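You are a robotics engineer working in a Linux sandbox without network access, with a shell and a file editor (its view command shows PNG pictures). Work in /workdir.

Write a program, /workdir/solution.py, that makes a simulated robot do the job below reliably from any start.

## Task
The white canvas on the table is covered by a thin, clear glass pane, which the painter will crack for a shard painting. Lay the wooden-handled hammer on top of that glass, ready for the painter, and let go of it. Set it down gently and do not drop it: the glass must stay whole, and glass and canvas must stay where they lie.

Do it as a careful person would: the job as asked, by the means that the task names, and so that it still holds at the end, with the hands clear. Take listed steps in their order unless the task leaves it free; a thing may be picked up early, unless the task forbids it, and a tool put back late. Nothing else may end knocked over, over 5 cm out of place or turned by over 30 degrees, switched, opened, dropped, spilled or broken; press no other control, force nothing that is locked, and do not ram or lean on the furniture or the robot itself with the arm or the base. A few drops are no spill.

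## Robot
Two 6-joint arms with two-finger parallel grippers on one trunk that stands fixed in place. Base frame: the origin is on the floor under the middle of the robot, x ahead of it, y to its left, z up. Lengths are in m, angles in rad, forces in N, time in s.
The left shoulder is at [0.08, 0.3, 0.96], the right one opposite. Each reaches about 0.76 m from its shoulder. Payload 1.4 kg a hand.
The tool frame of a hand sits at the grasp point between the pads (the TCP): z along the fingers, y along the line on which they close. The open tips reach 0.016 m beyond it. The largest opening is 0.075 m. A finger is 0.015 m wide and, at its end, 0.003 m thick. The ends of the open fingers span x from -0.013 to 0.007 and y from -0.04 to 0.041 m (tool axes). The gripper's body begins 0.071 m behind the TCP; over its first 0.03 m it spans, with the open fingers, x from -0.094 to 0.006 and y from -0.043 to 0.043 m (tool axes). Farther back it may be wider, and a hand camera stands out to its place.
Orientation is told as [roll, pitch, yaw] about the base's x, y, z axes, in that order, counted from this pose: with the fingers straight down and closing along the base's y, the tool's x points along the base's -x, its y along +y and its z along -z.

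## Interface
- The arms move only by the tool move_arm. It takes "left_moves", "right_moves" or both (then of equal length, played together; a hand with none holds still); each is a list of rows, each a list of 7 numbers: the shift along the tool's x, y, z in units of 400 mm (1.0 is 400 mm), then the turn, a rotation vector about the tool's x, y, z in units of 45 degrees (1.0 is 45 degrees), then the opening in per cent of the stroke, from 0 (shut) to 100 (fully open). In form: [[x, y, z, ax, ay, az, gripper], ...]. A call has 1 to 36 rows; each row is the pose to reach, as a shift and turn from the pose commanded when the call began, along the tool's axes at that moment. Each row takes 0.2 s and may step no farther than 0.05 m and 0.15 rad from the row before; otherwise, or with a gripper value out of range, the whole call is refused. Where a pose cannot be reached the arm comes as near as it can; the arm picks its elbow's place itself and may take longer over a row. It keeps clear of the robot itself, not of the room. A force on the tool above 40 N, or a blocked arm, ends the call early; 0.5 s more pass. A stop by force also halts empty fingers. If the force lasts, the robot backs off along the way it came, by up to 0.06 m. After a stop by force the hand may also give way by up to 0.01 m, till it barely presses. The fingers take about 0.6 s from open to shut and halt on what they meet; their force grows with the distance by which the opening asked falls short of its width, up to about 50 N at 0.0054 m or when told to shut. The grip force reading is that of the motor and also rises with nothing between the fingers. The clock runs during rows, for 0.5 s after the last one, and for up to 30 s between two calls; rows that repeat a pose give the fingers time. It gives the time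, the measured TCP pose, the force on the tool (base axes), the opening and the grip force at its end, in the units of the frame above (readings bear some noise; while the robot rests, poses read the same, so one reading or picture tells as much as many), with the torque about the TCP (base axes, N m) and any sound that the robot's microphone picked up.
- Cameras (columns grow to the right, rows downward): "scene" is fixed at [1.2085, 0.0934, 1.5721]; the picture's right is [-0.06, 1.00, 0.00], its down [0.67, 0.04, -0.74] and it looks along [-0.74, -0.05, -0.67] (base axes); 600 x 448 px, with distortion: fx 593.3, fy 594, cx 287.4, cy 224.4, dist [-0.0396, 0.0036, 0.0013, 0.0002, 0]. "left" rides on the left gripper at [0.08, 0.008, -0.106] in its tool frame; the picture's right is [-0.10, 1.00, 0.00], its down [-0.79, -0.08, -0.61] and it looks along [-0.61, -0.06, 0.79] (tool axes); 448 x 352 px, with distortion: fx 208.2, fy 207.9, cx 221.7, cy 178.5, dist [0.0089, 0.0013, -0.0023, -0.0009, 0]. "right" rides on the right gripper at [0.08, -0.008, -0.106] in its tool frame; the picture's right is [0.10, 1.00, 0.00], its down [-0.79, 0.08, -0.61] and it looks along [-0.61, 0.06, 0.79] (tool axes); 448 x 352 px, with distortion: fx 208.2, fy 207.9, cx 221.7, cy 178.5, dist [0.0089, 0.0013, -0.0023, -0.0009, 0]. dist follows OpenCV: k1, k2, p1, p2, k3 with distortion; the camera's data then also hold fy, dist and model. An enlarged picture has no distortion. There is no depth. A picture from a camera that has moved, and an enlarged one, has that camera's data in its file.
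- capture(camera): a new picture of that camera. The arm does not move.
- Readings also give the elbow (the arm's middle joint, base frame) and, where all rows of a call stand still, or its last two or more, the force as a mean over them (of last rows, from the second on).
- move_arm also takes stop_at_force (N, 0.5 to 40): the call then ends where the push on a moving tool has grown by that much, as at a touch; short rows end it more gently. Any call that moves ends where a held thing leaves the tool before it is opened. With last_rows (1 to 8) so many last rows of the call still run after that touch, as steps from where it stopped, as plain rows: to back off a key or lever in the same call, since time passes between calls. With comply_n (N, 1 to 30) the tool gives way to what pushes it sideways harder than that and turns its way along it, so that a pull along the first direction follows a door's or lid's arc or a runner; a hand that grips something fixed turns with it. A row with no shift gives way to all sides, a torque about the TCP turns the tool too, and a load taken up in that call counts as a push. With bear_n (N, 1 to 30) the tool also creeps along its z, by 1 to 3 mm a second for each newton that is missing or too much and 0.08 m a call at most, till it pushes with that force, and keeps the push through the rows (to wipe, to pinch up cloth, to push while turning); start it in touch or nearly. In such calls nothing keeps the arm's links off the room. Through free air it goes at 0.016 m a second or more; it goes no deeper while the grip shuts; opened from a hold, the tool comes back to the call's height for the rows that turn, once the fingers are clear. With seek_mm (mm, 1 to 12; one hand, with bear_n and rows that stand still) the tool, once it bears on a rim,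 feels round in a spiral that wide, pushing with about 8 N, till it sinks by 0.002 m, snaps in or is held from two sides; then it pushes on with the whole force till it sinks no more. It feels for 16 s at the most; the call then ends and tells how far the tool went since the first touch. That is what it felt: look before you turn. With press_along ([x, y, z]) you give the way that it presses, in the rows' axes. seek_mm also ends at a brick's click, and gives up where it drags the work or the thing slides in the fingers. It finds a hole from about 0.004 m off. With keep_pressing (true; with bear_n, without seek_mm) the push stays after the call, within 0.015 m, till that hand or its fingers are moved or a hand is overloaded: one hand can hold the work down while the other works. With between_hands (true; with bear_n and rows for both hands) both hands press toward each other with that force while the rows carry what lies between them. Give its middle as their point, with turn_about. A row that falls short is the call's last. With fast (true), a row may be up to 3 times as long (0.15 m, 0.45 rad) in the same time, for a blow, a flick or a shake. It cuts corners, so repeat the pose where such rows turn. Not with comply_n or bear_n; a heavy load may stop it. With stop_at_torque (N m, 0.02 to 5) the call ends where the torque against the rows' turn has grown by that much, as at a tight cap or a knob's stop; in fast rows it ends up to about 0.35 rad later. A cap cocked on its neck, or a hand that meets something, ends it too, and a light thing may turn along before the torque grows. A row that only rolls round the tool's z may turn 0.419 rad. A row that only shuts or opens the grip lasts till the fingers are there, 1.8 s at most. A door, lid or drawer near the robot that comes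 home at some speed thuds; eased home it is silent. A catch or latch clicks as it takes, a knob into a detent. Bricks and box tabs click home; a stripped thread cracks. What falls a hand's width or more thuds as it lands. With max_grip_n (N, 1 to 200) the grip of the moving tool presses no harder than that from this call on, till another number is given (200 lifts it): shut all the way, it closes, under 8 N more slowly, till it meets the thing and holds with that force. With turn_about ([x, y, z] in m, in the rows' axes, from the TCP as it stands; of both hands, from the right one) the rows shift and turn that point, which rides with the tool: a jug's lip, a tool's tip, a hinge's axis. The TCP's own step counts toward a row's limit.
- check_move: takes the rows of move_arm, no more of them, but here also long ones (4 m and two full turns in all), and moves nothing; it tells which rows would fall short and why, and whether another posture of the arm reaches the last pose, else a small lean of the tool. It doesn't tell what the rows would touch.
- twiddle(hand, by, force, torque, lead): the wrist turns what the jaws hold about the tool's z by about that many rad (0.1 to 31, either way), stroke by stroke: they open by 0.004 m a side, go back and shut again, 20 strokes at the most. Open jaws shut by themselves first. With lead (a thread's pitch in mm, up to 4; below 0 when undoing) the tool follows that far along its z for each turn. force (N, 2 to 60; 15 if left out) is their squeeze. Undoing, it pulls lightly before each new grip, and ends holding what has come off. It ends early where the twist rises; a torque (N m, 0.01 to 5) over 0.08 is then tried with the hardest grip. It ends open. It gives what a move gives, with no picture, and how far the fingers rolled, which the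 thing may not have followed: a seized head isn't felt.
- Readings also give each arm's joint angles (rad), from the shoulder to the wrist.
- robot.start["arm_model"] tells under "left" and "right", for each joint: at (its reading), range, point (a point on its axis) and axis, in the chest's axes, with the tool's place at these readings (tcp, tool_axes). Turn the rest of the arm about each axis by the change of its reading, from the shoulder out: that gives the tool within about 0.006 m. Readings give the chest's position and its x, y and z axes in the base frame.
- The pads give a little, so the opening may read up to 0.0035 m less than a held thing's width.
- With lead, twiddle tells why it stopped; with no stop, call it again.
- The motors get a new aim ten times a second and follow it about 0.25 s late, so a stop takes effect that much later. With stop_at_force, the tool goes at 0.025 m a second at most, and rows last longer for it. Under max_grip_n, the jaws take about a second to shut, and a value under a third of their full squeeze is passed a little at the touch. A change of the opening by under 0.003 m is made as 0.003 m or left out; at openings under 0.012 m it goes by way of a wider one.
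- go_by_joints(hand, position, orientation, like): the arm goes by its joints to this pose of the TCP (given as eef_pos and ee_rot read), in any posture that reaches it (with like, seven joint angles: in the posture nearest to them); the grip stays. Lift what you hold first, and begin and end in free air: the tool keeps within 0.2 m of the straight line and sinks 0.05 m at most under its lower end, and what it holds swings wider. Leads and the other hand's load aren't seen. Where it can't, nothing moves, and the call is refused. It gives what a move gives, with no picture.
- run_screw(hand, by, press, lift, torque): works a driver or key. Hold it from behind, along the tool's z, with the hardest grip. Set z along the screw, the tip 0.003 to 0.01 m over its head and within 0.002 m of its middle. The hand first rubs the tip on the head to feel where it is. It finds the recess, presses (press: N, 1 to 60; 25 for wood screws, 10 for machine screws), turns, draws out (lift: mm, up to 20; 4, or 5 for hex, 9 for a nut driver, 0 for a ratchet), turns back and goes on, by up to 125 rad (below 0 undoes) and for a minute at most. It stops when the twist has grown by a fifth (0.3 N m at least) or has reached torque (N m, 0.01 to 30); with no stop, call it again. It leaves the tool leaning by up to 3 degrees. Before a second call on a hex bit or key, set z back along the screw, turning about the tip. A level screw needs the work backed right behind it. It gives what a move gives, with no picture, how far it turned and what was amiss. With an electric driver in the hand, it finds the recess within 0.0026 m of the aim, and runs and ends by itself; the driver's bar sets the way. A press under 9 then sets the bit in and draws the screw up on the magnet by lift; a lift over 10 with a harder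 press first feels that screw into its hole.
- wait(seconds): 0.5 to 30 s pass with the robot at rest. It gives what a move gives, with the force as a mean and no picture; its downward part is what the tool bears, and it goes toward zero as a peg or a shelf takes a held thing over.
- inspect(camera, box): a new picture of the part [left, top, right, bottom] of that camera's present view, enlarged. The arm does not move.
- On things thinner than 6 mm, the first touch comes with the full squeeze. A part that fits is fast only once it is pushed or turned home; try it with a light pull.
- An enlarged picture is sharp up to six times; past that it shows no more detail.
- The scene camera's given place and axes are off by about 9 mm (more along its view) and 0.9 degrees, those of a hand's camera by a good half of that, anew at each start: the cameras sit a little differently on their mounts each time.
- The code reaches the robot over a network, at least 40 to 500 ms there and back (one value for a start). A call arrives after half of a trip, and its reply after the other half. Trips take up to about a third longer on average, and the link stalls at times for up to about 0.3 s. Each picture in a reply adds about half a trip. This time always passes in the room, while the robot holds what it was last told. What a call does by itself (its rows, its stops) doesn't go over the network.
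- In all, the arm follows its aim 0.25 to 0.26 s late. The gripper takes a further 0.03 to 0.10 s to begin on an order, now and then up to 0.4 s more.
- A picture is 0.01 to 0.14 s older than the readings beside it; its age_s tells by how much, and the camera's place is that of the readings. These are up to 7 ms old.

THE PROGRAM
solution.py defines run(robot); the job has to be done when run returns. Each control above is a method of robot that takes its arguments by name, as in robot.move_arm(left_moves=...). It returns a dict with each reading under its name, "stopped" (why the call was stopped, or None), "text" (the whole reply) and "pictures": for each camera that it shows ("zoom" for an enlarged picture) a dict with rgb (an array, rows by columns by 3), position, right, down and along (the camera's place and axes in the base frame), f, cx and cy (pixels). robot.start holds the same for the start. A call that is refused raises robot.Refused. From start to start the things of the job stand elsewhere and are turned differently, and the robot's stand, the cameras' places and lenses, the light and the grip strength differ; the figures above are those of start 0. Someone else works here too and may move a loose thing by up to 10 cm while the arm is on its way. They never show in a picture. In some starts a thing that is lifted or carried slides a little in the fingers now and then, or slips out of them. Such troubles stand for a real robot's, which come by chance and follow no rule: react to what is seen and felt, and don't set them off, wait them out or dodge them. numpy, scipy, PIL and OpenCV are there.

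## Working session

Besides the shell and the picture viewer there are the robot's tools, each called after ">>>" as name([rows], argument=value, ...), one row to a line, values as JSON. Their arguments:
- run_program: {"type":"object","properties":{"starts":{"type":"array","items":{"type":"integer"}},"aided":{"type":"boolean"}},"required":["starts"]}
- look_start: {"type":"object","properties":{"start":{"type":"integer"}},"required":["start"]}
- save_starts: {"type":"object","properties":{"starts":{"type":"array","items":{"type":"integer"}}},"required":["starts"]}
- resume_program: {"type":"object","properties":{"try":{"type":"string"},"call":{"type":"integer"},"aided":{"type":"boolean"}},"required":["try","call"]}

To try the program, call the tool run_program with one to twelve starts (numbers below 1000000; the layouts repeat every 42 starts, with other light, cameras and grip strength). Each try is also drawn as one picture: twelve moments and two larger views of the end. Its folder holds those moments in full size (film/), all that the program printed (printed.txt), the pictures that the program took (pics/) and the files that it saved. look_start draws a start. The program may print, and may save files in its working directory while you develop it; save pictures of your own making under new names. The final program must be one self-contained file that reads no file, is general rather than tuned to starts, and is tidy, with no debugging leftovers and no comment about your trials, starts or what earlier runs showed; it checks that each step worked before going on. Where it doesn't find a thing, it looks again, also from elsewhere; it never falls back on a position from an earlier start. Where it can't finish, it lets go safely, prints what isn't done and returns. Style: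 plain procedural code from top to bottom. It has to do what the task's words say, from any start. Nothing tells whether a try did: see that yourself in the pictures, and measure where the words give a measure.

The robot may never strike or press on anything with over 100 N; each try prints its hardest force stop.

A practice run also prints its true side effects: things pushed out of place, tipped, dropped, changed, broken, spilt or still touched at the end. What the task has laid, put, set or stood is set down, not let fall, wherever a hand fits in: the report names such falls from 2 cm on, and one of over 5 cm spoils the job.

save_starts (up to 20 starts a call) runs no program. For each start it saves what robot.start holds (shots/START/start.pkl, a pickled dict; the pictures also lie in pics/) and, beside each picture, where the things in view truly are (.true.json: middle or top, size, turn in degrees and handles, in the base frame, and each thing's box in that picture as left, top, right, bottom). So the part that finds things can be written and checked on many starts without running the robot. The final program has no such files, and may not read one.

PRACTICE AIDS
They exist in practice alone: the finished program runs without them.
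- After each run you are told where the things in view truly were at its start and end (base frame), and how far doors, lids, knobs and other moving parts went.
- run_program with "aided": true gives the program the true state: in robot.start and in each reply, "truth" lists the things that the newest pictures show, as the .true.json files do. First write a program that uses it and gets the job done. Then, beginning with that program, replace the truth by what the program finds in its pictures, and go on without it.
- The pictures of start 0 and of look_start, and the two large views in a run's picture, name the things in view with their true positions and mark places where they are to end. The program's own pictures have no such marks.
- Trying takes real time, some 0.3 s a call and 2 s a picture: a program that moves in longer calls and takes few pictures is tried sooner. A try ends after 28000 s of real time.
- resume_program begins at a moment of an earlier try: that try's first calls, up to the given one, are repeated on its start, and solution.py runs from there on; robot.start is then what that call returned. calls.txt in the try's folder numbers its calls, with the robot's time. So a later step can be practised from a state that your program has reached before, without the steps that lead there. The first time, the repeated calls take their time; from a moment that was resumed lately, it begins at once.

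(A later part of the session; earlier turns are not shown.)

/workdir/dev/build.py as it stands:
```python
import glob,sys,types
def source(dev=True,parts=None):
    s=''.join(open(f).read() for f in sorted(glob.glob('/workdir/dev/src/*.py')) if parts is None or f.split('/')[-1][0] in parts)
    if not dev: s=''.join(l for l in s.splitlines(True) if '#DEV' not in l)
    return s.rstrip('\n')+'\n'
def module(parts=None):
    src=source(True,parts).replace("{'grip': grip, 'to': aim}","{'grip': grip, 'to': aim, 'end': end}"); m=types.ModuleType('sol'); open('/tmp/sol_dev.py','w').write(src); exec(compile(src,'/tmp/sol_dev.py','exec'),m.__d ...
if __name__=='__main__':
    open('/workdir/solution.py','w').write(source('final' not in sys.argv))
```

```bash
cd /workdir; cat dev/src/f_job.py dev/src/g_dev.py
```

```text
# ---------------------------------------------------------------- finding things

LOOKS = [('scene', FOLDED), ('scene', STRETCHED), ('left', LOOK_ACROSS), ('right', LOOK_ACROSS),
         ('left', LOOK_AHEAD), ('right', LOOK_AHEAD)]
MOST_MOVES, MOST_PLACINGS, MOST_SETBACKS = 26, 3, 4


def corrected(picture, change):
    """The picture with its camera shifted and turned a little."""
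    rotation = Rotation.from_rotvec(change[3:]).as_matrix()
    return dict(picture, position=picture['position'] + change[:3],
                **{axis: rotation @ picture[axis] for axis in ('right', 'down', 'along')})


def calibrated(picture, sightings):
    """The scene picture with its camera moved to agree with what the hands have seen.

    A sighting is a point in the base frame and the scene camera's pixel for it.
    """
    change, spread = np.zeros(6), np.array([.007, .007, .007, .014, .014, .014])
    if sightings:
        points, pixels = map(np.array, zip(*sightings))
        for _ in range(2):
            now = project(corrected(picture, change * spread), points)
            slopes = np.array([project(corrected(picture, (change + nudge) * spread), points) - now
                               for nudge in np.eye(6) * .01]).reshape(6, -1) / .01
            change = np.linalg.solve(slopes @ slopes.T + 3. ** 2 * len(points) * np.eye(6),
                                     slopes @ ((pixels - now).ravel() + slopes.T @ change))
    return corrected(picture, change * spread)


def hammer_guess(picture, glass):
    """The pose, on the glass or on the table, at which a picture most likely shows the hammer."""
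    place = spot_hammer(picture)
    higher, eye = place.copy(), picture['position']
    higher[:2] += (eye[:2] - place[:2]) * (GLASS_TOP - TABLE) / (eye[2] - TABLE)
    on_glass = outside(glass, CANVAS_HALF, to_base(higher, [BALANCE, 0]))[0] < 0
    return lying(higher, GLASS_TOP) if on_glass else lying(place, TABLE)


def hammer_in_scene(picture, guess):
    """The pose of the lying hammer near a guess in a scene picture, or None."""
    spread = np.array([.006, .006, 1e-4, 1e-3, 1e-3, .04])
    pose, shown = fit_shape(picture, hammer_parts(), guess, spread, (2.5, 1.5, 1.), guess[0])
    note('scene', picture, pose, shown)  #DEV
    if 'hammer' in BLIND and pose[0][2] < GLASS_TOP: return None  #DEV
    return pose if shown > .45 else None


def take_picture(robot, camera='scene'):
    return snap(robot, camera)  #DEV
    return robot.capture(camera=camera)['pictures'][camera]


def learn_mount(arm, picture):
    """Learn from the fingers in a picture how far the hand's camera sits off its given place."""
    hand, width = hand_pose(arm), arm['reply'][arm['side'] + '_width']
    hidden = np.zeros(picture['rgb'].shape[:2], bool)
    hidden[int(project(picture, hand[0] - .035 * hand[1][:, 2])[1]):] = True
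    fingers, shown = fit_shape(picture, finger_parts(width), hand, np.repeat([.007, .002], 3),
                               (8, 5, 3, 2, 1.2), hand[0], hidden)
    if shown > arm['fingers_shown']:
        arm.update(fingers_shown=shown, mount=(hand[0] - fingers[0]) @ hand[1])
    say('mount', shown, arm['mount'] * 1e3)  #DEV


def hammer_from_hand(arm, picture, guess, doubt):
    """The hammer's pose in a picture from a hand, or None; doubt is the guess's likely error."""
    hand = hand_pose(arm)
    picture = dict(picture, position=picture['position'] + hand[1] @ arm['mount'])
    hidden = gripper_mask(picture, hand, arm['reply'][arm['side'] + '_width'])
    spread = np.array([doubt, doubt, .6 * doubt, 2 * doubt, 2 * doubt, 2 * doubt])
    blurs = [blur for blur in (12, 8, 5, 3, 2, 1.2) if blur < 600 * doubt]
    pose, shown = fit_shape(picture, hammer_parts(), guess, spread, blurs, hand[0], hidden)
    note('hand', picture, pose, shown, guess, hidden, hand, doubt)  #DEV
    return pose if shown > .45 + 5 * doubt else None


def along_hammer(pose, x):
    return pose[0] + x * pose[1][:, 0]


def survey(arm, hammer):
    """Look at the hammer from a hand held well above it; returns its pose as seen, or None."""
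    base = BASE[arm['side']]
    head, middle = along_hammer(hammer, HEAD) - base, hammer[0] - base
    target = head if np.hypot(*head[:2]) < np.hypot(*middle[:2]) + .05 else (head + 2 * middle) / 3
    target = .75 * target + .25 * middle
    distance = np.hypot(*target[:2])
    for back, rise in ((.07, .105), (.11, .135)):
        tilt = np.interp(distance, (.4, .55, .75), (.35, .52, .8))
        posture = np.array([np.arctan2(target[1], target[0]), 0, hammer[0][2] + rise, tilt, 0, 0])
        posture[1] = max(distance - back + WRIST[2] * np.sin(tilt) - WRIST[0] * np.cos(tilt), .27)
        posture[1] += min(arm_limits(posture)[0] - .012, 0)
        travel(arm, within_reach(posture))
        picture = take_picture(arm['robot'], arm['side'])
        if arm['fingers_shown'] < .8:
            learn_mount(arm, picture)
        seen = hammer_from_hand(arm, picture, (hammer[0] + .008 * UP, hammer[1]), .028)
        if seen is not None:
            return seen
    return None


def flattened(seen, like):
    """The pose seen from a hand, laid flat at the height of another."""
    place = place_of(seen)
    place[:2] = along_hammer(seen, BALANCE)[:2]
    place[:2] = to_base(place, [-BALANCE, 0])[0]
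    return lying(place, like[0][2] - HALF_THICK)


def apart(first, second):
    """The most that the head or the butt differs between two poses of the hammer."""
    return max(np.linalg.norm(along_hammer(first, x) - along_hammer(second, x))
               for x in (HEAD, BUTT))


def arms_mask(picture, arms):
    """The pixels of the scene camera's picture that the arms may cover."""
    mask = np.zeros(picture['rgb'].shape[:2], np.uint8)
    for side, arm in arms.items():
        position, rotation = hand_pose(arm)
        joints = [BASE[side] - .1 * UP, arm['reply'][side + '_elbow'],
                  position + rotation @ (WRIST - WRIST_LINK * UP), position]
        for point in np.vstack([np.linspace(a, b, 9) for a, b in zip(joints, joints[1:])]):
            depth = (point - picture['position']) @ picture['along']
            if depth > .2:
                cv2.circle(mask, project(picture, point).astype(int).tolist(),
                           int(.07 * picture['f'] / depth), 1, -1)
    return mask > 0


def picture_from(arms, camera, posture):
    """A picture from the scene camera with both arms parked, or from a hand held high."""
    if camera == 'scene':
        for arm in arms.values():
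            park(arm, posture)
        picture = take_picture(arms['left']['robot'])
        return dict(picture, hidden=arms_mask(picture, arms))
    arm = arms[camera]
    park(arms['left' if camera == 'right' else 'right'])
    travel(arm, mirrored(arm, posture))
    picture = take_picture(arm['robot'], camera)
    return dict(picture, hidden=gripper_mask(picture, hand_pose(arm), STROKE))


def glass_and_table(picture):
    glass = find_glass(picture)
    say('glass', glass, DEBUG)  #DEV
    if 'glass' in BLIND and picture['position'][2] > 1.35: return {}  #DEV
    return {} if glass is None else {'glass': glass, 'table': find_table(picture, glass)}


def look_around(arms, sightings):
    """The glass, the table and the hammer, or None if one of them shows from nowhere."""
    view = {}
    for camera, posture in LOOKS:
        taken = picture_from(arms, camera, posture)
        picture = calibrated(taken, sightings) if camera == 'scene' else taken
        view = view or glass_and_table(picture)
        if not view:
            continue
        guess = hammer_guess(picture, view['glass'])
        if camera == 'scene':
            hammer = hammer_in_scene(picture, guess)
        else:
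            hammer = hammer_from_hand(arms[camera], picture, guess, .02)
        if hammer is not None:
            return dict(view, hammer=flattened(hammer, guess),
                        scene=taken if camera == 'scene' else None)
    return None


def matched(arm, view, seen, sightings):
    """The view, brought into agreement with the hammer's pose as a hand has seen it.

    Returns None if the hammer has been moved in between.
    """
    hammer = flattened(seen, view['hammer'])
    if view['scene'] is None:
        return dict(view, hammer=hammer)
    for _ in range(2):
        picture = calibrated(take_picture(arm['robot']), sightings)
        again = hammer_in_scene(picture, view['hammer'])
        if again is not None and apart(again, view['hammer']) < .012:
            sightings.append((along_hammer(hammer, BALANCE),
                              project(picture, along_hammer(again, BALANCE))))
            scene = calibrated(view['scene'], sightings)
            return dict(view, hammer=hammer, **glass_and_table(scene))
        park(arm)
    return None


# ---------------------------------------------------------------- moving the hammer

def raised(posture, height):
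    return posture + (0, 0, height, 0, 0, 0)


def sidestep(grip, distance):
    """A sweeping grip's pose, shifted toward the hammer; any other grip's pose as it is."""
    return grip['pose'][0] + distance * grip['sideways'], grip['pose'][1]


def approach(arm, grip, seen, looks):
    """Bring the hand to just above a grip.  Returns the hammer's pose as seen from there, or None.

    The hand looks first; within so many looks it must find the hammer where it expected it.
    """
    side, arm['opening'] = arm['side'], grip['opening']
    for _ in range(looks):
        hover = compose(seen, sidestep(grip, .04))
        if not travel(arm, within_reach(posture_of(side, hover) + (0, -.018, .05, 0, 0, 0))):
            return None
        seen = hammer_from_hand(arm, take_picture(arm['robot'], side), seen, .012)
        if seen is None:
            return None
        if np.linalg.norm(compose(seen, sidestep(grip, .04))[0] - hover[0]) < .025:
            break
    else:
        return None
    target = posture_of(side, compose(seen, sidestep(grip, -SWEEP_GAP)))
    say('target', target, 'reach', arm_limits(target))  #DEV
    for height in (.035, .016):
        if not follow(arm, [raised(target, height)], .4):
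            return None
        learn_lag(arm, .8)
    return seen


def land(arm, grip, seen):
    """Lower the fingertips onto what the hammer lies on. Returns whether they got there."""
    expected = compose(seen, grip['pose'])[0][2]
    sweeping = grip['kind'] == 'sweep'
    touch = feel_down(arm, expected, 3, .008 if sweeping else .035)
    say('touch', touch, 'expected', expected - .002)  #DEV
    snap(arm['robot'], arm['side'], 'touch')  #DEV
    return (touch is not None or sweeping) and hand_pose(arm)[0][2] < expected + .015


def pinch(arm):
    """Shut the fingers. Returns whether the hammer is between them."""
    ease(arm, .7)
    width = set_opening(arm, 0)
    ease(arm)
    say('width', width)  #DEV
    return .006 < width < .036


def holding(arm):
    return arm['opening'] == 0 and arm['reply'][arm['side'] + '_width'] > .005


def sweep(arm, grip, shift, seen):
    """Push the hammer along in short strides, watching that the fingertip stays low."""
    side, sideways = arm['side'], seen[1] @ grip['sideways']
    count = int(np.ceil(np.linalg.norm(shift) / .014))
    strides = [None, (SWEEP_GAP + .005) * sideways] + [np.r_[shift, 0] / count] * count
    ease(arm)
    for index, stride in enumerate(strides):
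        seen = hammer_from_hand(arm, take_picture(arm['robot'], side), seen, .011) or seen
        position, rotation = hand_pose(arm)
        error = seen[0] + seen[1] @ np.r_[grip['point'], -.006] - position - rotation @ grip['tip']
        ahead = rotation[:, 2] * (1, 1, 0)
        say('sweep error', np.round(1e3 * np.array([error @ ahead, error @ sideways, error[2]])))  #DEV
        if stride is None:
            stride = np.clip(error @ ahead + .003, 0, .012) * ahead
        goal, rotation = pose_of(side, arm['goal'])
        goal += stride + .7 * np.clip(error[2], -.01, .01) * UP
        goal[2] = max(goal[2], position[2] - .014)
        posture = within_reach(posture_of(side, (goal, rotation)))
        if not (follow(arm, [posture], .3) and settle(arm, .004, lowering=False)):
            return False
        seen = seen[0] + (index > 1) * stride, seen[1]
    snap(arm['robot'], 'scene', 'swept')  #DEV
    return True


def way_between(grip, start, end):
    """Places for the hammer that keep the gripping hand on an arc about its arm's base."""
    base, (point, rotation) = BASE[grip['side']][:2], grip['pose']
    bearing = np.arctan2(-rotation[1, 0], -rotation[0, 0])
    polar = []
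    for place in (start, end):
        x, y = to_base(place, point[:2])[0] - base
        swing = np.arctan2(y, x)
        polar.append([swing, np.hypot(x, y), wrap(place[2] + bearing - swing)])
    polar = np.array(polar)
    length = np.linalg.norm((polar[1] - polar[0]) * (polar[:, 1].max(), 1, .2))
    swing, radius, aslant = np.linspace(*polar, 2 + int(length / .05)).T
    outward = np.c_[np.cos(swing), np.sin(swing)]
    places = np.c_[base + radius[:, None] * outward, aslant + swing - bearing]
    places[:, :2] = to_base(places, -point[:2])[:, 0]
    too_near = np.maximum(.22 - to_base(places, [BUTT, 0])[:, 0, 0], 0)
    places[1:-1, :2] += (too_near[:, None] * outward)[1:-1]
    return places


def postures_along(arm, grip, hammer, places, surface, tip=0.):
    """The hand's postures with the held hammer at these places, allowing for the arm's sag."""
    start = posture_of(arm['side'], compose(hammer, grip['pose']))
    postures = posture_of(arm['side'], compose(lying(places, surface), tipped(grip['pose'], tip)))
    postures[:, 2] += .07 * np.maximum(postures[:, 1] - start[1], 0)
    return postures + arm['goal'] - start


def set_down(arm, expected, slack=.035):
    """Lower the held hammer until it rests, and again if the arm backed off from a stop."""
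    for _ in range(3):
        if feel_down(arm, expected, 4, slack) is not None:
            return True
        if hand_pose(arm)[0][2] < expected + .012:
            break
    return False


def carry(arm, move, hammer, glass):
    """Take the held hammer to the move's place and set it down. Returns whether it got there.

    If the arm is stopped on the way, the hammer is set down where it is.
    """
    grip = move['grip']
    places = way_between(grip, place_of(hammer), move['to'])
    if grip['kind'] == 'drag':
        height = TABLE + .008
    elif canvas_room(places, glass).min() < .05:
        height = TABLE + CARRY_RISE
    else:
        height = TABLE + .03
    way = postures_along(arm, grip, hammer, places, height)
    down = postures_along(arm, grip, hammer, places, move['surface'], move['tip'])[-1]
    clearance = height - move['surface']
    for index, posture in enumerate([*way, raised(down, clearance)]):
        arrived = any(follow(arm, [posture], .5 if index else .35) for _ in range(2))
        if arrived and index in (0, len(way)):
            arrived = settle(arm, .005, lowering=index > 0)
        else:
            learn_lag(arm, .7, lowering=False)
        if grip['kind'] == 'carry' and CHECK: snap(arm['robot'], 'scene', 'way')  #DEV
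        if not holding(arm):
            return False
        if not arrived:
            set_down(arm, way[0, 2] - (height - GLASS_TOP), .05)
            return False
    if clearance > .02:
        follow(arm, [raised(down, min(clearance - .015, .015))], .25)
    ok = set_down(arm, down[2]); say('set down', hand_pose(arm)[0][2] if ok else None, 'expected', down[2], 'lag', arm['lag'])  #DEV
    if grip['kind'] == 'carry': snap(arm['robot'], 'scene', 'down')  #DEV
    return ok  #DEV
    return set_down(arm, down[2])


def let_go(arm, opening):
    """Open the fingers where they are, and lift the hand clear."""
    if arm['opening'] < opening:
        ease(arm, .5)
        set_opening(arm, opening)
    ease(arm)
    follow(arm, [raised(arm['goal'], .045)], .35)
    settle(arm, .012)


def make_move(arm, move, seen, view, looks):
    """Make one planned move of the hammer. Returns whether every step of it worked."""
    grip, hammer = move['grip'], view['hammer']
    seen = approach(arm, grip, seen, looks)
    if seen is None or not land(arm, grip, seen):
        return False
    if grip['kind'] == 'sweep':
        return sweep(arm, grip, move['to'][:2] - hammer[0][:2], seen)
    hammer = flattened(seen, hammer)
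    if grip['kind'] == 'hook':
        places = way_between(grip, place_of(hammer), move['to'])
        return follow(arm, raised(postures_along(arm, grip, hammer, places, TABLE)[1:], -.002), .25)
    return pinch(arm) and carry(arm, move, hammer, view['glass'])


def laid_well(view, placings):
    """Whether the hammer lies on the glass, as far inside its edge as the arms can manage."""
    if view['hammer'][0][2] < GLASS_TOP:
        return False
    head, whole = glass_margins(place_of(view['hammer']), view['glass'])
    say('margins', head, whole)  #DEV
    if head < .004 or whole > .004 or placings >= MOST_PLACINGS:
        return head >= .004
    moves = carrying_moves(view['glass'], view['table'])
    best = min(moves, key=lambda move: move['cost'], default=None)
    return best is None or glass_margins(best['to'], view['glass'])[1] < whole + .03


def next_move(arms, view, sightings, failed):
    """Look at the hammer from close by, and plan. Returns the move, the view and what the hand saw.

    The move is None if there is none, and the view too if the hammer isn't where it was.
    """
    move = plan(view['hammer'], view['glass'], view['table'], failed)
    head = along_hammer(view['hammer'], HEAD)
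    side = move['grip']['side'] if move else min(BASE, key=lambda s: np.linalg.norm(head - BASE[s]))
    seen = survey(arms[side], view['hammer'])
    view = seen and matched(arms[side], view, seen, sightings)
    move = view and plan(view['hammer'], view['glass'], view['table'], failed)
    if view: say('PLAN', describe(move))  #DEV
    if move and move['grip']['side'] != side:
        park(arms[side])
        seen = survey(arms[move['grip']['side']], view['hammer'])
    return move, view, seen


def run(robot):
    arms = {side: new_arm(robot, side) for side in BASE}
    sightings, failed, placings, setbacks = [], [], 0, 0
    for attempt in range(MOST_MOVES + 1):
        view = look_around(arms, sightings)
        if view and laid_well(view, placings):
            trouble = None
            break
        trouble = 'the hammer did not get onto the glass' if view else 'glass or hammer not found'
        if attempt == MOST_MOVES or setbacks == MOST_SETBACKS:
            break
        move, view, seen = next_move(arms, view, sightings, failed) if view else (None, None, None)
        if not (move and seen):
            setbacks += 1
            continue
        arm, setbacks = arms[move['grip']['side']], 0
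        if not make_move(arm, move, seen, view, 2 if failed else 1):
            failed.append(move['grip'])
            say('FAILED')  #DEV
        elif move['surface'] == GLASS_TOP:
            placings += 1
        let_go(arm, move['grip']['opening'])
        arm['opening'] = STROKE
    for arm in arms.values():
        park(arm)
    print(f'Not done: {trouble}.' if trouble else 'The hammer lies on the glass.')


import pickle  #DEV
CHECK, BLIND = False, ()  #DEV
np.set_printoptions(precision=3, suppress=True, linewidth=200)  #DEV
LOG, TRUTH, FITS, CLOCK = open('log.txt', 'w'), {}, [], [0.]  #DEV
def say(*a):  #DEV
    print(f'{CLOCK[0]:6.1f}', *[round(float(x), 3) if isinstance(x, (float, np.floating)) else np.array(x) if isinstance(x, tuple) else x for x in a], file=LOG, flush=True)  #DEV
def trace(arm, goal):  #DEV
    r, h = arm['reply'], arm['side']; m = posture_of(h, hand_pose(arm)); CLOCK[0] = r['time_s']  #DEV
    odd = [l for l in r['text'].split('\n') if any(w in l.lower() for w in ('short', 'sound', 'heard', 'microphone'))]  #DEV
    say('   .', h[0], m, 'err', np.round((goal - m) * 1000).astype(int), 'lead', np.round((arm['command'] - m) * 1000).astype(int), 'F', np.round(r[h + '_ft_force']).astype(int), r[h + '_width'])  #DEV
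    if odd or r['stopped']: say('!!', r['stopped'], odd)  #DEV
def snap(robot, camera, tag=None):  #DEV
    r = robot.capture(camera=camera)  #DEV
    for t in r.get('truth') or []: TRUTH[t['name']] = t  #DEV
    if tag and 'tack hammer' in TRUTH: t = TRUTH['tack hammer']; say('truth', tag, t['centre'], t['yaw'] - 90, t['tilt'], t['foot_top_z'])  #DEV
    if tag and tag != 'way': FITS.append(dict(kind=tag, picture=r['pictures'][camera], pose=None, shown=0, truth=dict(TRUTH), t=CLOCK[0])); pickle.dump(FITS, open('fits.pkl', 'wb'))  #DEV
    return r['pictures'][camera]  #DEV
def note(kind, picture, pose, shown, guess=None, hidden=None, hand=None, doubt=None):  #DEV
    FITS.append(dict(kind=kind, picture=picture, pose=pose, shown=shown, guess=guess, hidden=hidden, hand=hand, doubt=doubt, truth=dict(TRUTH), t=CLOCK[0])); pickle.dump(FITS, open('fits.pkl', 'wb'))  #DEV
    out = [f'fit {kind} #{len(FITS) - 1}', shown, pose[0], round(np.degrees(place_of(pose)[2]))]  #DEV
    if guess is not None: out += ['vs guess', np.round(guess[1].T @ (pose[0] - guess[0] + (pose[1] - guess[1]) @ [BALANCE, 0, 0]) * 1000), np.degrees(Rotation.from_matrix(guess[1].T @ pose[1]).as_rotvec()).round(1)]  #DEV
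    if 'tack hammer' in TRUTH:  #DEV
        t = TRUTH['tack hammer']; true = np.array(t['centre']), turn('z', np.radians(t['yaw'] - 90))  #DEV
        out += ['vs truth', np.round(true[1].T @ (pose[0] - true[0] + (pose[1] - true[1]) @ [BALANCE, 0, 0]) * 1000), np.degrees(Rotation.from_matrix(true[1].T @ pose[1]).as_rotvec()).round(1), 'tilt', t['tilt'], t['foot_top_z']]  #DEV
    say(*out)  #DEV
def describe(m):  #DEV
    if m is None: return None  #DEV
    g = m['grip']; p, R = g['pose']; z = R[:, 2]  #DEV
    return f"{g['side'][0]}:{g['kind']}({p[0]:.3f},{p[1]:.3f} b{np.degrees(np.arctan2(z[1],z[0])):.0f} t{np.degrees(np.arccos(-z[2])):.0f} sl{np.degrees(np.arcsin(R[2,1])):.0f})->{'G' if m['surface']>.87 else 'T'}({m['to'][0]:.2f},{m['to'][1]:.2f},{np.degrees(wrap(m['to'][2])):.0f}){' tip%.2f'%m['tip'] if m['tip'] else ''} c{m['cost']:.1f}"  #DEV
```

```bash
cd /workdir; cat dev/sweepstat.py; cat dev/sum.py; ls | head -50; ls tries | tail -30
```

```text
"""tip in hammer axes during logged sweeps"""
import sys,pickle,glob,re; sys.path.insert(0,'/workdir/dev')
import build,cv2,numpy as np
S=build.module('abcde'); np.set_printoptions(precision=3,suppress=True,linewidth=200)
for d in sys.argv[1:]:
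    F=pickle.load(open(f'/workdir/runs/{d}/fits.pkl','rb')); L=[l for l in open(f'/workdir/runs/{d}/log.txt') if 'PLAN' in l]
    n=0
    for i,e in enumerate(F):
        if e['kind']=='touch' and i+4<len(F) and F[i+1]['kind']=='swept' and F[i+3]['kind']=='swept' and n<4:
            n+=1; plan=[l for l in L if float(l.split()[0])<e['t']][-1].split('PLAN ')[1].split('->')[0]
            t=int(re.search(r' t(\d+)',plan)[1]); w={75:.06,69:.05}.get(t,.075)
            h=F[i-1]; p=h['picture']; pose=h['pose']; hand=h['hand']; C=np.c_[p['right'],p['down'],p['along']]; rel=(C.T@(hand[0]-p['position']),C.T@hand[1])
            out=[]; tr=[]
            for k in (i,i+1,i+3):
                p=F[k]['picture']; C=np.c_[p['right'],p['down'],p['along']]; hand=(p['position']+C@rel[0],C@rel[1])
                T=F[k]['truth']['tack hammer']; true=(np.array(T['centre']),S.turn('z',np.radians(T['yaw']-90)))
                if tr: pose=(pose[0]+true[0]-tr[-1][0],true[1]@tr[-1][1].T@pose[1])
                tr.append(true)
                pose,sh=S.fit_hammer(p,pose,np.array([.008,.008,.006,.03,.03,.04]),[5,3,2,1.2],hand[0],S.gripper_mask(p,hand,w))
                tips=np.array([[.007,s*w/2,.016] for s in (-1,1)])@hand[1].T+hand[0]; tip=pose[1].T@(tips[tips[:,2].argmin()]-pose[0])
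                a=(pose[1].T@hand[1][:,2])[:2]; a/=np.linalg.norm(a); s=np.array([-a[1],a[0]]); s*=np.sign(s@(pose[1].T@hand[1][:,0])[:2])
                if k==i: corner=S.HEAD_CORNERS[(S.HEAD_CORNERS@s).argmin()]; a0,s0=true[1][:2,:2]@a,true[1][:2,:2]@s
                out.append('%3.0f,%3.0f,%3.0f(%.1f)'%(1e3*(tip[:2]-corner)@a,1e3*(tip[:2]-corner)@s,1e3*tip[2],sh))
            P=[(T[0][:2]+T[1][:2,:2]@corner) for T in tr]; mv=P[2]-P[0]
            print(d[:3],d[9:],plan[2:],'|',' '.join(out),'| moved %.0f mm at %.0f deg'%(1e3*np.linalg.norm(mv),np.degrees(np.arctan2(mv@s0,mv@a0))))
"""python3 dev/sum.py NNN [starts]: one line per move"""
import sys,glob,re,numpy as np
run=sys.argv[1]; only=sys.argv[2:]
for d in sorted(glob.glob(f'/workdir/runs/{run}_start*'),key=lambda d:int(d.split('start')[-1])):
    s=d.split('start')[-1]
    if only and s not in only: continue
    print('==',s,f'(L{int(s)%42})',end=''); way=[]; last=None
    for l in open(d+'/log.txt'):
        w=l.split()
        if len(w)<2 or w[1]=='.': continue
        l=re.sub(r' +',' ',l.strip()); rest=l.split(' ',1)[1]
        if w[1]=='PLAN': print('\n',w[0],rest[5:],end=' |'); way=[]
        elif w[1]=='touch': print(' t%s'%('None' if w[2]=='None' else '%+d'%round(1000*(float(w[2])-float(w[4])))),end='')
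        elif w[1]=='sweep': v=re.findall(r'-?\d+',l.split('error')[1]); print(f' {v[0]}/{v[2]}',end='')
        elif w[1]=='width': print(' w'+w[2],end='')
        elif w[1]=='FAILED': print(' FAILED',end='')
        elif w[1]=='!!': print(' !!'+('reach' if 'out of reach' in l else rest[2:70]),end='')
        elif w[1]=='margins': print(' margins',w[2],w[3],end='')
        elif w[1]=='set':
            print(' down%s'%('None' if w[3]=='None' else '%+d'%round(1000*(float(w[3])-float(w[5])))),end='')
            if way: print(' low',' '.join(way),end='')
        elif w[1]=='truth':
            v=[float(x) for x in re.findall(r'-?\d+\.?\d*',l.split(w[2],1)[1])]
            if w[2]=='way': way.append('%d'%round(1000*(v[5]-.858)))
            elif w[2] in('swept','touch') and v[:4]!=last: print(f' @({v[0]:.3f},{v[1]:.3f},{v[3]:.0f})',end=''); last=v[:4]
            elif w[2]=='down' and v[:4]!=last: print(f' tilt{v[4]:.0f}',end=''); last=v[:4]
        elif w[1]=='fit' and float(w[4])<(.7 if w[2]=='hand' else .6): print(f' [{w[2]}{w[3]} {w[4]}]',end='')
        elif w[1]=='glass' and 'None' in l: print(' [no glass]',end='')
    print()
dev
pics
runs
shots
solution.py
start0ls: cannot access 'tries': No such file or directory
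```

```bash
cd /workdir; python3 dev/build.py final; python3 -c "
import ast;s=open('solution.py').read();ast.parse(s);print(len(s.splitlines()),max(map(len,s.splitlines())))"; grep -nE "DEV|say\(|snap\(|note\(|open\(|pickle|truth" solution.py; tail -32 solution.py; cp solution.py dev/sol_v8_final.py
```

```text
1257 100
    move = view and plan(view['hammer'], view['glass'], view['table'], failed)
    if move and move['grip']['side'] != side:
        park(arms[side])
        seen = survey(arms[move['grip']['side']], view['hammer'])
    return move, view, seen


def run(robot):
    arms = {side: new_arm(robot, side) for side in BASE}
    sightings, failed, placings, setbacks = [], [], 0, 0
    for attempt in range(MOST_MOVES + 1):
        view = look_around(arms, sightings)
        if view and laid_well(view, placings):
            trouble = None
            break
        trouble = 'the hammer did not get onto the glass' if view else 'glass or hammer not found'
        if attempt == MOST_MOVES or setbacks == MOST_SETBACKS:
            break
        move, view, seen = next_move(arms, view, sightings, failed) if view else (None, None, None)
        if not (move and seen):
            setbacks += 1
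            continue
        arm, setbacks = arms[move['grip']['side']], 0
        if not make_move(arm, move, seen, view, 2 if failed else 1):
            failed.append(move['grip'])
        elif move['surface'] == GLASS_TOP:
            placings += 1
        let_go(arm, move['grip']['opening'])
        arm['opening'] = STROKE
    for arm in arms.values():
        park(arm)
    print(f'Not done: {trouble}.' if trouble else 'The hammer lies on the glass.')
```

>>> run_program(starts=[420,421,422,423,424,425,426,427,428,429,430,431])

```text
start 420: the program ran to its end; ended at 168 s after 103 calls; force stops 0; side effects: none; picture: runs/045_start420/film.png
truly, at the start (base frame, m): tack hammer middle [0.621, -0.107, 0.87], turned 112.0 degrees; glass pane middle [0.561, 0.23, 0.881], turned 90.0 degrees; white canvas middle [0.561, 0.23, 0.87], turned 90.0 degrees
truly, at the end (base frame, m): tack hammer middle [0.551, 0.246, 0.892], turned 29.0 degrees; glass pane middle [0.561, 0.23, 0.881], turned 90.0 degrees
The hammer lies on the glass.

start 421: the program ran to its end; ended at 87 s after 63 calls; force stops 0; side effects: none; picture: runs/045_start421/film.png
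truly, at the start (base frame, m): tack hammer middle [0.808, -0.087, 0.87], turned -66.0 degrees; glass pane middle [0.47, 0.122, 0.881], turned 90.0 degrees; white canvas middle [0.47, 0.122, 0.87], turned 90.0 degrees
truly, at the end (base frame, m): tack hammer middle [0.485, 0.118, 0.892], turned 0.0 degrees; glass pane middle [0.47, 0.122, 0.881], turned 90.0 degrees
The hammer lies on the glass.

start 422: the program ran to its end; ended at 634 s after 346 calls; force stops 0; side effects: none; picture: runs/045_start422/film.png
truly, at the start (base frame, m): tack hammer middle [0.9, -0.065, 0.87], turned -65.0 degrees; glass pane middle [0.538, 0.28, 0.881], turned 90.0 degrees; white canvas middle [0.538, 0.28, 0.87], turned 90.0 degrees
truly, at the end (base frame, m): tack hammer middle [0.524, 0.275, 0.892], turned -10.0 degrees; glass pane middle [0.538, 0.28, 0.881], turned 90.0 degrees
The hammer lies on the glass.

start 423: the program ran to its end; ended at 86 s after 62 calls; force stops 0; side effects: none; picture: runs/045_start423/film.png
truly, at the start (base frame, m): tack hammer middle [0.795, -0.082, 0.87], turned -61.0 degrees; glass pane middle [0.42, 0.046, 0.881], turned 90.0 degrees; white canvas middle [0.42, 0.046, 0.87], turned 90.0 degrees
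truly, at the end (base frame, m): tack hammer middle [0.431, 0.025, 0.892], turned 1.0 degrees; glass pane middle [0.42, 0.046, 0.881], turned 90.0 degrees
The hammer lies on the glass.

start 424: the program ran to its end; ended at 155 s after 109 calls; force stops 0; side effects: none; picture: runs/045_start424/film.png
truly, at the start (base frame, m): tack hammer middle [0.839, -0.361, 0.87], turned -146.0 degrees; glass pane middle [0.42, 0.042, 0.881], turned 90.0 degrees; white canvas middle [0.42, 0.042, 0.87], turned 90.0 degrees
truly, at the end (base frame, m): tack hammer middle [0.435, 0.041, 0.892], turned 1.0 degrees; glass pane middle [0.42, 0.042, 0.881], turned 90.0 degrees
The hammer lies on the glass.

start 425: the program ran to its end; ended at 208 s after 137 calls; force stops 0; side effects: none; picture: runs/045_start425/film.png
truly, at the start (base frame, m): tack hammer middle [0.607, -0.311, 0.87], turned 154.0 degrees; glass pane middle [0.47, 0.172, 0.881], turned 90.0 degrees; white canvas middle [0.47, 0.172, 0.87], turned 90.0 degrees
truly, at the end (base frame, m): tack hammer middle [0.455, 0.166, 0.892], turned 2.0 degrees; glass pane middle [0.47, 0.172, 0.881], turned 90.0 degrees
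The hammer lies on the glass.

start 426: the program ran to its end; ended at 289 s after 153 calls; force stops 0; side effects: none; picture: runs/045_start426/film.png
truly, at the start (base frame, m): tack hammer middle [0.759, -0.231, 0.87], turned -136.0 degrees; glass pane middle [0.47, 0.183, 0.881], turned 90.0 degrees; white canvas middle [0.47, 0.183, 0.87], turned 90.0 degrees
truly, at the end (base frame, m): tack hammer middle [0.471, 0.196, 0.892], turned 0.0 degrees; glass pane middle [0.47, 0.183, 0.881], turned 90.0 degrees
The hammer lies on the glass.

start 427: the program ran to its end; ended at 406 s after 268 calls; force stops 0; side effects: none; picture: runs/045_start427/film.png
truly, at the start (base frame, m): tack hammer middle [0.902, -0.153, 0.87], turned -46.0 degrees; glass pane middle [0.47, 0.003, 0.881], turned 90.0 degrees; white canvas middle [0.47, 0.003, 0.87], turned 90.0 degrees
truly, at the end (base frame, m): tack hammer middle [0.486, -0.001, 0.892], turned 0.0 degrees; glass pane middle [0.47, 0.003, 0.881], turned 90.0 degrees
The hammer lies on the glass.

start 428: the program ran to its end; ended at 251 s after 137 calls; force stops 0; side effects: none; picture: runs/045_start428/film.png
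truly, at the start (base frame, m): tack hammer middle [0.893, -0.395, 0.869], turned -99.0 degrees; glass pane middle [0.459, -0.07, 0.881], turned 90.0 degrees; white canvas middle [0.459, -0.07, 0.87], turned 90.0 degrees
truly, at the end (base frame, m): tack hammer middle [0.459, -0.071, 0.892], turned -1.0 degrees; glass pane middle [0.459, -0.07, 0.881], turned 90.0 degrees
The hammer lies on the glass.

start 429: the program ran to its end; ended at 190 s after 124 calls; force stops 0; side effects: none; picture: runs/045_start429/film.png
truly, at the start (base frame, m): tack hammer middle [0.854, -0.383, 0.87], turned -68.0 degrees; glass pane middle [0.42, 0.008, 0.881], turned 90.0 degrees; white canvas middle [0.42, 0.008, 0.87], turned 90.0 degrees
truly, at the end (base frame, m): tack hammer middle [0.423, 0.004, 0.892], turned -1.0 degrees; glass pane middle [0.42, 0.008, 0.881], turned 90.0 degrees
The hammer lies on the glass.

start 430: the program ran to its end; ended at 195 s after 129 calls; force stops 0; side effects: none; picture: runs/045_start430/film.png
truly, at the start (base frame, m): tack hammer middle [0.55, 0.013, 0.87], turned 104.0 degrees; glass pane middle [0.47, 0.354, 0.881], turned 90.0 degrees; white canvas middle [0.47, 0.354, 0.87], turned 90.0 degrees
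truly, at the end (base frame, m): tack hammer middle [0.465, 0.347, 0.892], turned 177.0 degrees; glass pane middle [0.471, 0.354, 0.881], turned 90.0 degrees; white canvas middle [0.47, 0.354, 0.87], turned 90.0 degrees
The hammer lies on the glass.

start 431: the program ran to its end; ended at 281 s after 172 calls; force stops 0; side effects: none; picture: runs/045_start431/film.png
truly, at the start (base frame, m): tack hammer middle [0.807, -0.009, 0.87], turned -62.0 degrees; glass pane middle [0.47, 0.38, 0.881], turned 90.0 degrees; white canvas middle [0.47, 0.38, 0.87], turned 90.0 degrees
truly, at the end (base frame, m): tack hammer middle [0.496, 0.376, 0.892], turned -32.0 degrees; glass pane middle [0.47, 0.38, 0.881], turned 90.0 degrees; white canvas middle [0.47, 0.38, 0.87], turned 90.0 degrees
The hammer lies on the glass.
```

View /workdir/runs/045_start422/film.png

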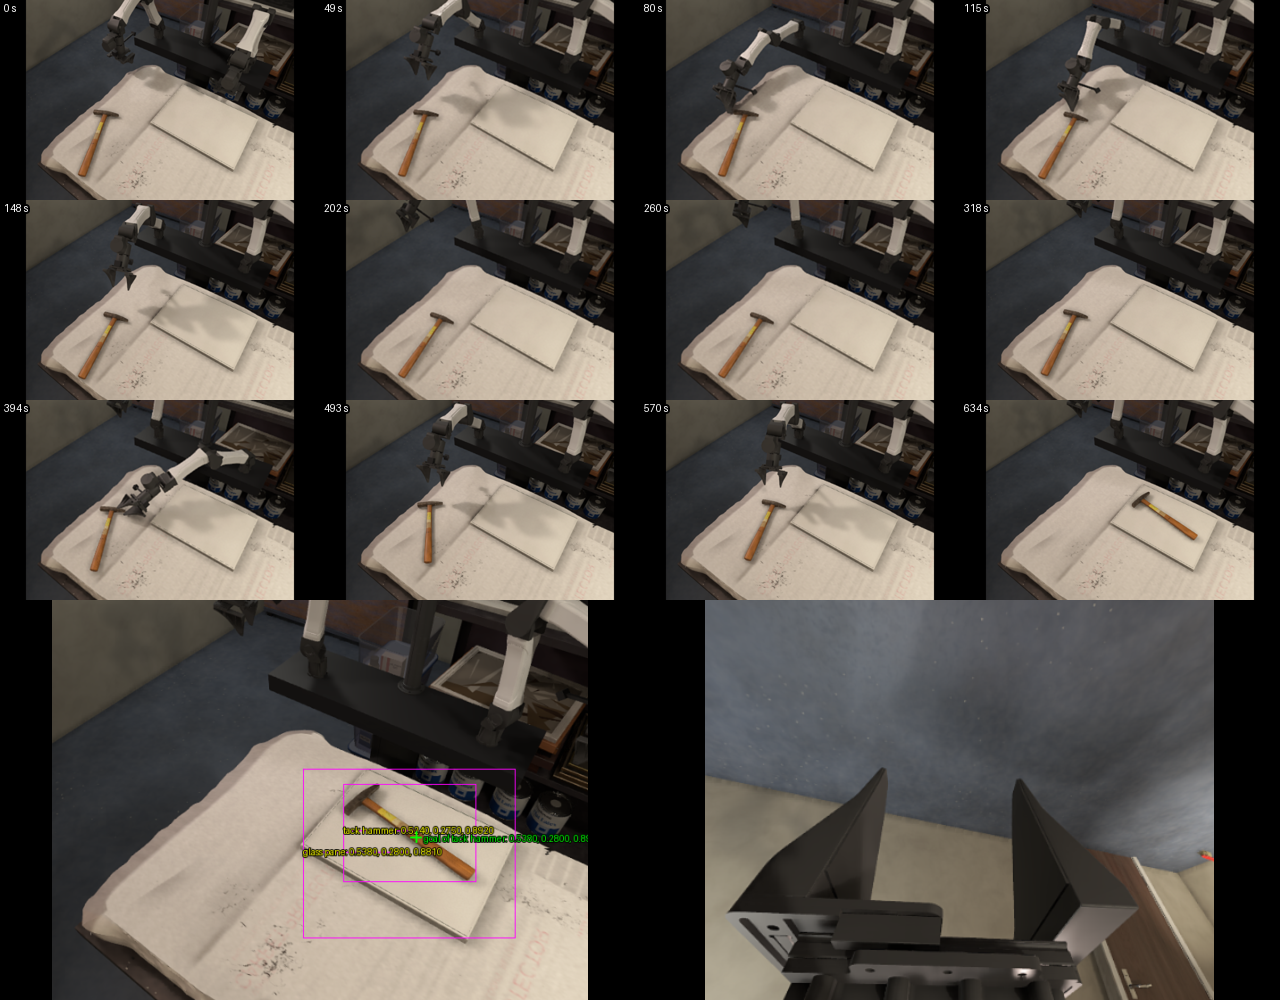

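>>> run_program(starts=[432,433,434,435,436,437,438,439,440,441,442,443])

```text
start 432: the program ran to its end; ended at 234 s after 125 calls; force stops 0; side effects: none; picture: runs/046_start432/film.png
truly, at the start (base frame, m): tack hammer middle [0.424, -0.031, 0.87], turned 166.0 degrees; glass pane middle [0.746, -0.18, 0.881], turned -90.0 degrees; white canvas middle [0.746, -0.18, 0.87], turned -90.0 degrees
truly, at the end (base frame, m): tack hammer middle [0.794, -0.184, 0.891], turned -90.0 degrees; glass pane middle [0.746, -0.18, 0.881], turned -90.0 degrees
truly, parts that move: spray nozzle slides from 0 (shut) to 3 (open) mm: -0 at the start, -0 to -0 on the way, -0 at the end
The hammer lies on the glass.

start 433: the program ran to its end; ended at 233 s after 144 calls; force stops 0; side effects: none; picture: runs/046_start433/film.png
truly, at the start (base frame, m): tack hammer middle [0.826, -0.152, 0.87], turned -93.0 degrees; glass pane middle [0.42, 0.065, 0.881], turned 90.0 degrees; white canvas middle [0.42, 0.065, 0.87], turned 90.0 degrees
truly, at the end (base frame, m): tack hammer middle [0.437, 0.048, 0.892], turned -2.0 degrees; glass pane middle [0.42, 0.065, 0.881], turned 90.0 degrees
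The hammer lies on the glass.

start 434: the program ran to its end; ended at 147 s after 102 calls; force stops 0; side effects: none; picture: runs/046_start434/film.png
truly, at the start (base frame, m): tack hammer middle [0.802, -0.133, 0.87], turned -92.0 degrees; glass pane middle [0.721, 0.339, 0.881], turned 45.0 degrees; white canvas middle [0.721, 0.339, 0.87], turned 45.0 degrees
truly, at the end (base frame, m): tack hammer middle [0.711, 0.345, 0.892], turned -49.0 degrees; glass pane middle [0.721, 0.339, 0.881], turned 45.0 degrees; glitter set box middle [-0.185, 0.6, 0.688], turned 48.0 degrees
The hammer lies on the glass.

start 435: the program ran to its end; ended at 115 s after 60 calls; force stops 0; side effects: none; picture: runs/046_start435/film.png
truly, at the start (base frame, m): tack hammer middle [0.774, -0.19, 0.87], turned -102.0 degrees; glass pane middle [0.47, 0.22, 0.881], turned 90.0 degrees; white canvas middle [0.47, 0.22, 0.87], turned 90.0 degrees
truly, at the end (base frame, m): tack hammer middle [0.463, 0.23, 0.892], turned 0.0 degrees; glass pane middle [0.47, 0.22, 0.881], turned 90.0 degrees
The hammer lies on the glass.

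start 436: the program ran to its end; ended at 326 s after 193 calls; force stops 0; side effects: none; picture: runs/046_start436/film.png
truly, at the start (base frame, m): tack hammer middle [0.688, -0.258, 0.87], turned 68.0 degrees; glass pane middle [0.47, 0.142, 0.881], turned 90.0 degrees; white canvas middle [0.47, 0.142, 0.87], turned 90.0 degrees
truly, at the end (base frame, m): tack hammer middle [0.471, 0.138, 0.892], turned 0.0 degrees; glass pane middle [0.47, 0.142, 0.881], turned 90.0 degrees
The hammer lies on the glass.

start 437: the program ran to its end; ended at 133 s after 73 calls; force stops 0; side effects: none; picture: runs/046_start437/film.png
truly, at the start (base frame, m): tack hammer middle [0.785, -0.102, 0.87], turned -54.0 degrees; glass pane middle [0.42, 0.013, 0.881], turned 90.0 degrees; white canvas middle [0.42, 0.013, 0.87], turned 90.0 degrees
truly, at the end (base frame, m): tack hammer middle [0.421, 0.019, 0.892], turned 1.0 degrees; glass pane middle [0.42, 0.013, 0.881], turned 90.0 degrees
The hammer lies on the glass.

start 438: the program ran to its end; ended at 278 s after 154 calls; force stops 0; side effects: none; picture: runs/046_start438/film.png
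truly, at the start (base frame, m): tack hammer middle [0.773, -0.081, 0.87], turned -21.0 degrees; glass pane middle [0.686, 0.304, 0.881], turned 45.0 degrees; white canvas middle [0.686, 0.304, 0.87], turned 45.0 degrees
truly, at the end (base frame, m): tack hammer middle [0.699, 0.308, 0.892], turned -71.0 degrees; glass pane middle [0.681, 0.315, 0.881], turned 43.0 degrees
The hammer lies on the glass.

start 439: the program ran to its end; ended at 215 s after 137 calls; force stops 0; side effects: none; picture: runs/046_start439/film.png
truly, at the start (base frame, m): tack hammer middle [0.811, -0.233, 0.87], turned -41.0 degrees; glass pane middle [0.42, -0.003, 0.881], turned 90.0 degrees; white canvas middle [0.42, -0.003, 0.87], turned 90.0 degrees
truly, at the end (base frame, m): tack hammer middle [0.421, -0.003, 0.892], turned -1.0 degrees; glass pane middle [0.42, -0.003, 0.881], turned 90.0 degrees
The hammer lies on the glass.

start 440: the program ran to its end; ended at 160 s after 105 calls; force stops 0; side effects: none; picture: runs/046_start440/film.png
truly, at the start (base frame, m): tack hammer middle [0.439, 0.075, 0.87], turned 120.0 degrees; glass pane middle [0.82, -0.13, 0.881], turned -90.0 degrees
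truly, at the end (base frame, m): tack hammer middle [0.862, -0.145, 0.892], turned -81.0 degrees; glass pane middle [0.82, -0.13, 0.881], turned -90.0 degrees
The hammer lies on the glass.

start 441: the program ran to its end; ended at 107 s after 73 calls; force stops 0; side effects: none; picture: runs/046_start441/film.png
truly, at the start (base frame, m): tack hammer middle [0.615, 0.091, 0.87], turned -76.0 degrees; glass pane middle [0.838, -0.23, 0.881], turned -90.0 degrees; white canvas middle [0.838, -0.23, 0.87], turned -90.0 degrees
truly, at the end (base frame, m): tack hammer middle [0.878, -0.247, 0.892], turned -91.0 degrees; glass pane middle [0.838, -0.23, 0.881], turned -90.0 degrees
The hammer lies on the glass.

start 442: the program ran to its end; ended at 398 s after 243 calls; force stops 0; side effects: none; picture: runs/046_start442/film.png
truly, at the start (base frame, m): tack hammer middle [0.823, -0.037, 0.87], turned -34.0 degrees; glass pane middle [0.47, 0.14, 0.881], turned 90.0 degrees; white canvas middle [0.47, 0.14, 0.87], turned 90.0 degrees
truly, at the end (base frame, m): tack hammer middle [0.473, 0.13, 0.892], turned -2.0 degrees; glass pane middle [0.47, 0.14, 0.881], turned 90.0 degrees
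The hammer lies on the glass.

start 443: the program ran to its end; ended at 283 s after 172 calls; force stops 0; side effects: none; picture: runs/046_start443/film.png
truly, at the start (base frame, m): tack hammer middle [0.822, -0.078, 0.87], turned -50.0 degrees; glass pane middle [0.688, 0.306, 0.881], turned 45.0 degrees; white canvas middle [0.688, 0.306, 0.87], turned 45.0 degrees
truly, at the end (base frame, m): tack hammer middle [0.691, 0.315, 0.892], turned -49.0 degrees; glass pane middle [0.688, 0.306, 0.881], turned 45.0 degrees; glitter set box middle [-0.185, 0.6, 0.688], turned 48.0 degrees
The hammer lies on the glass.
```

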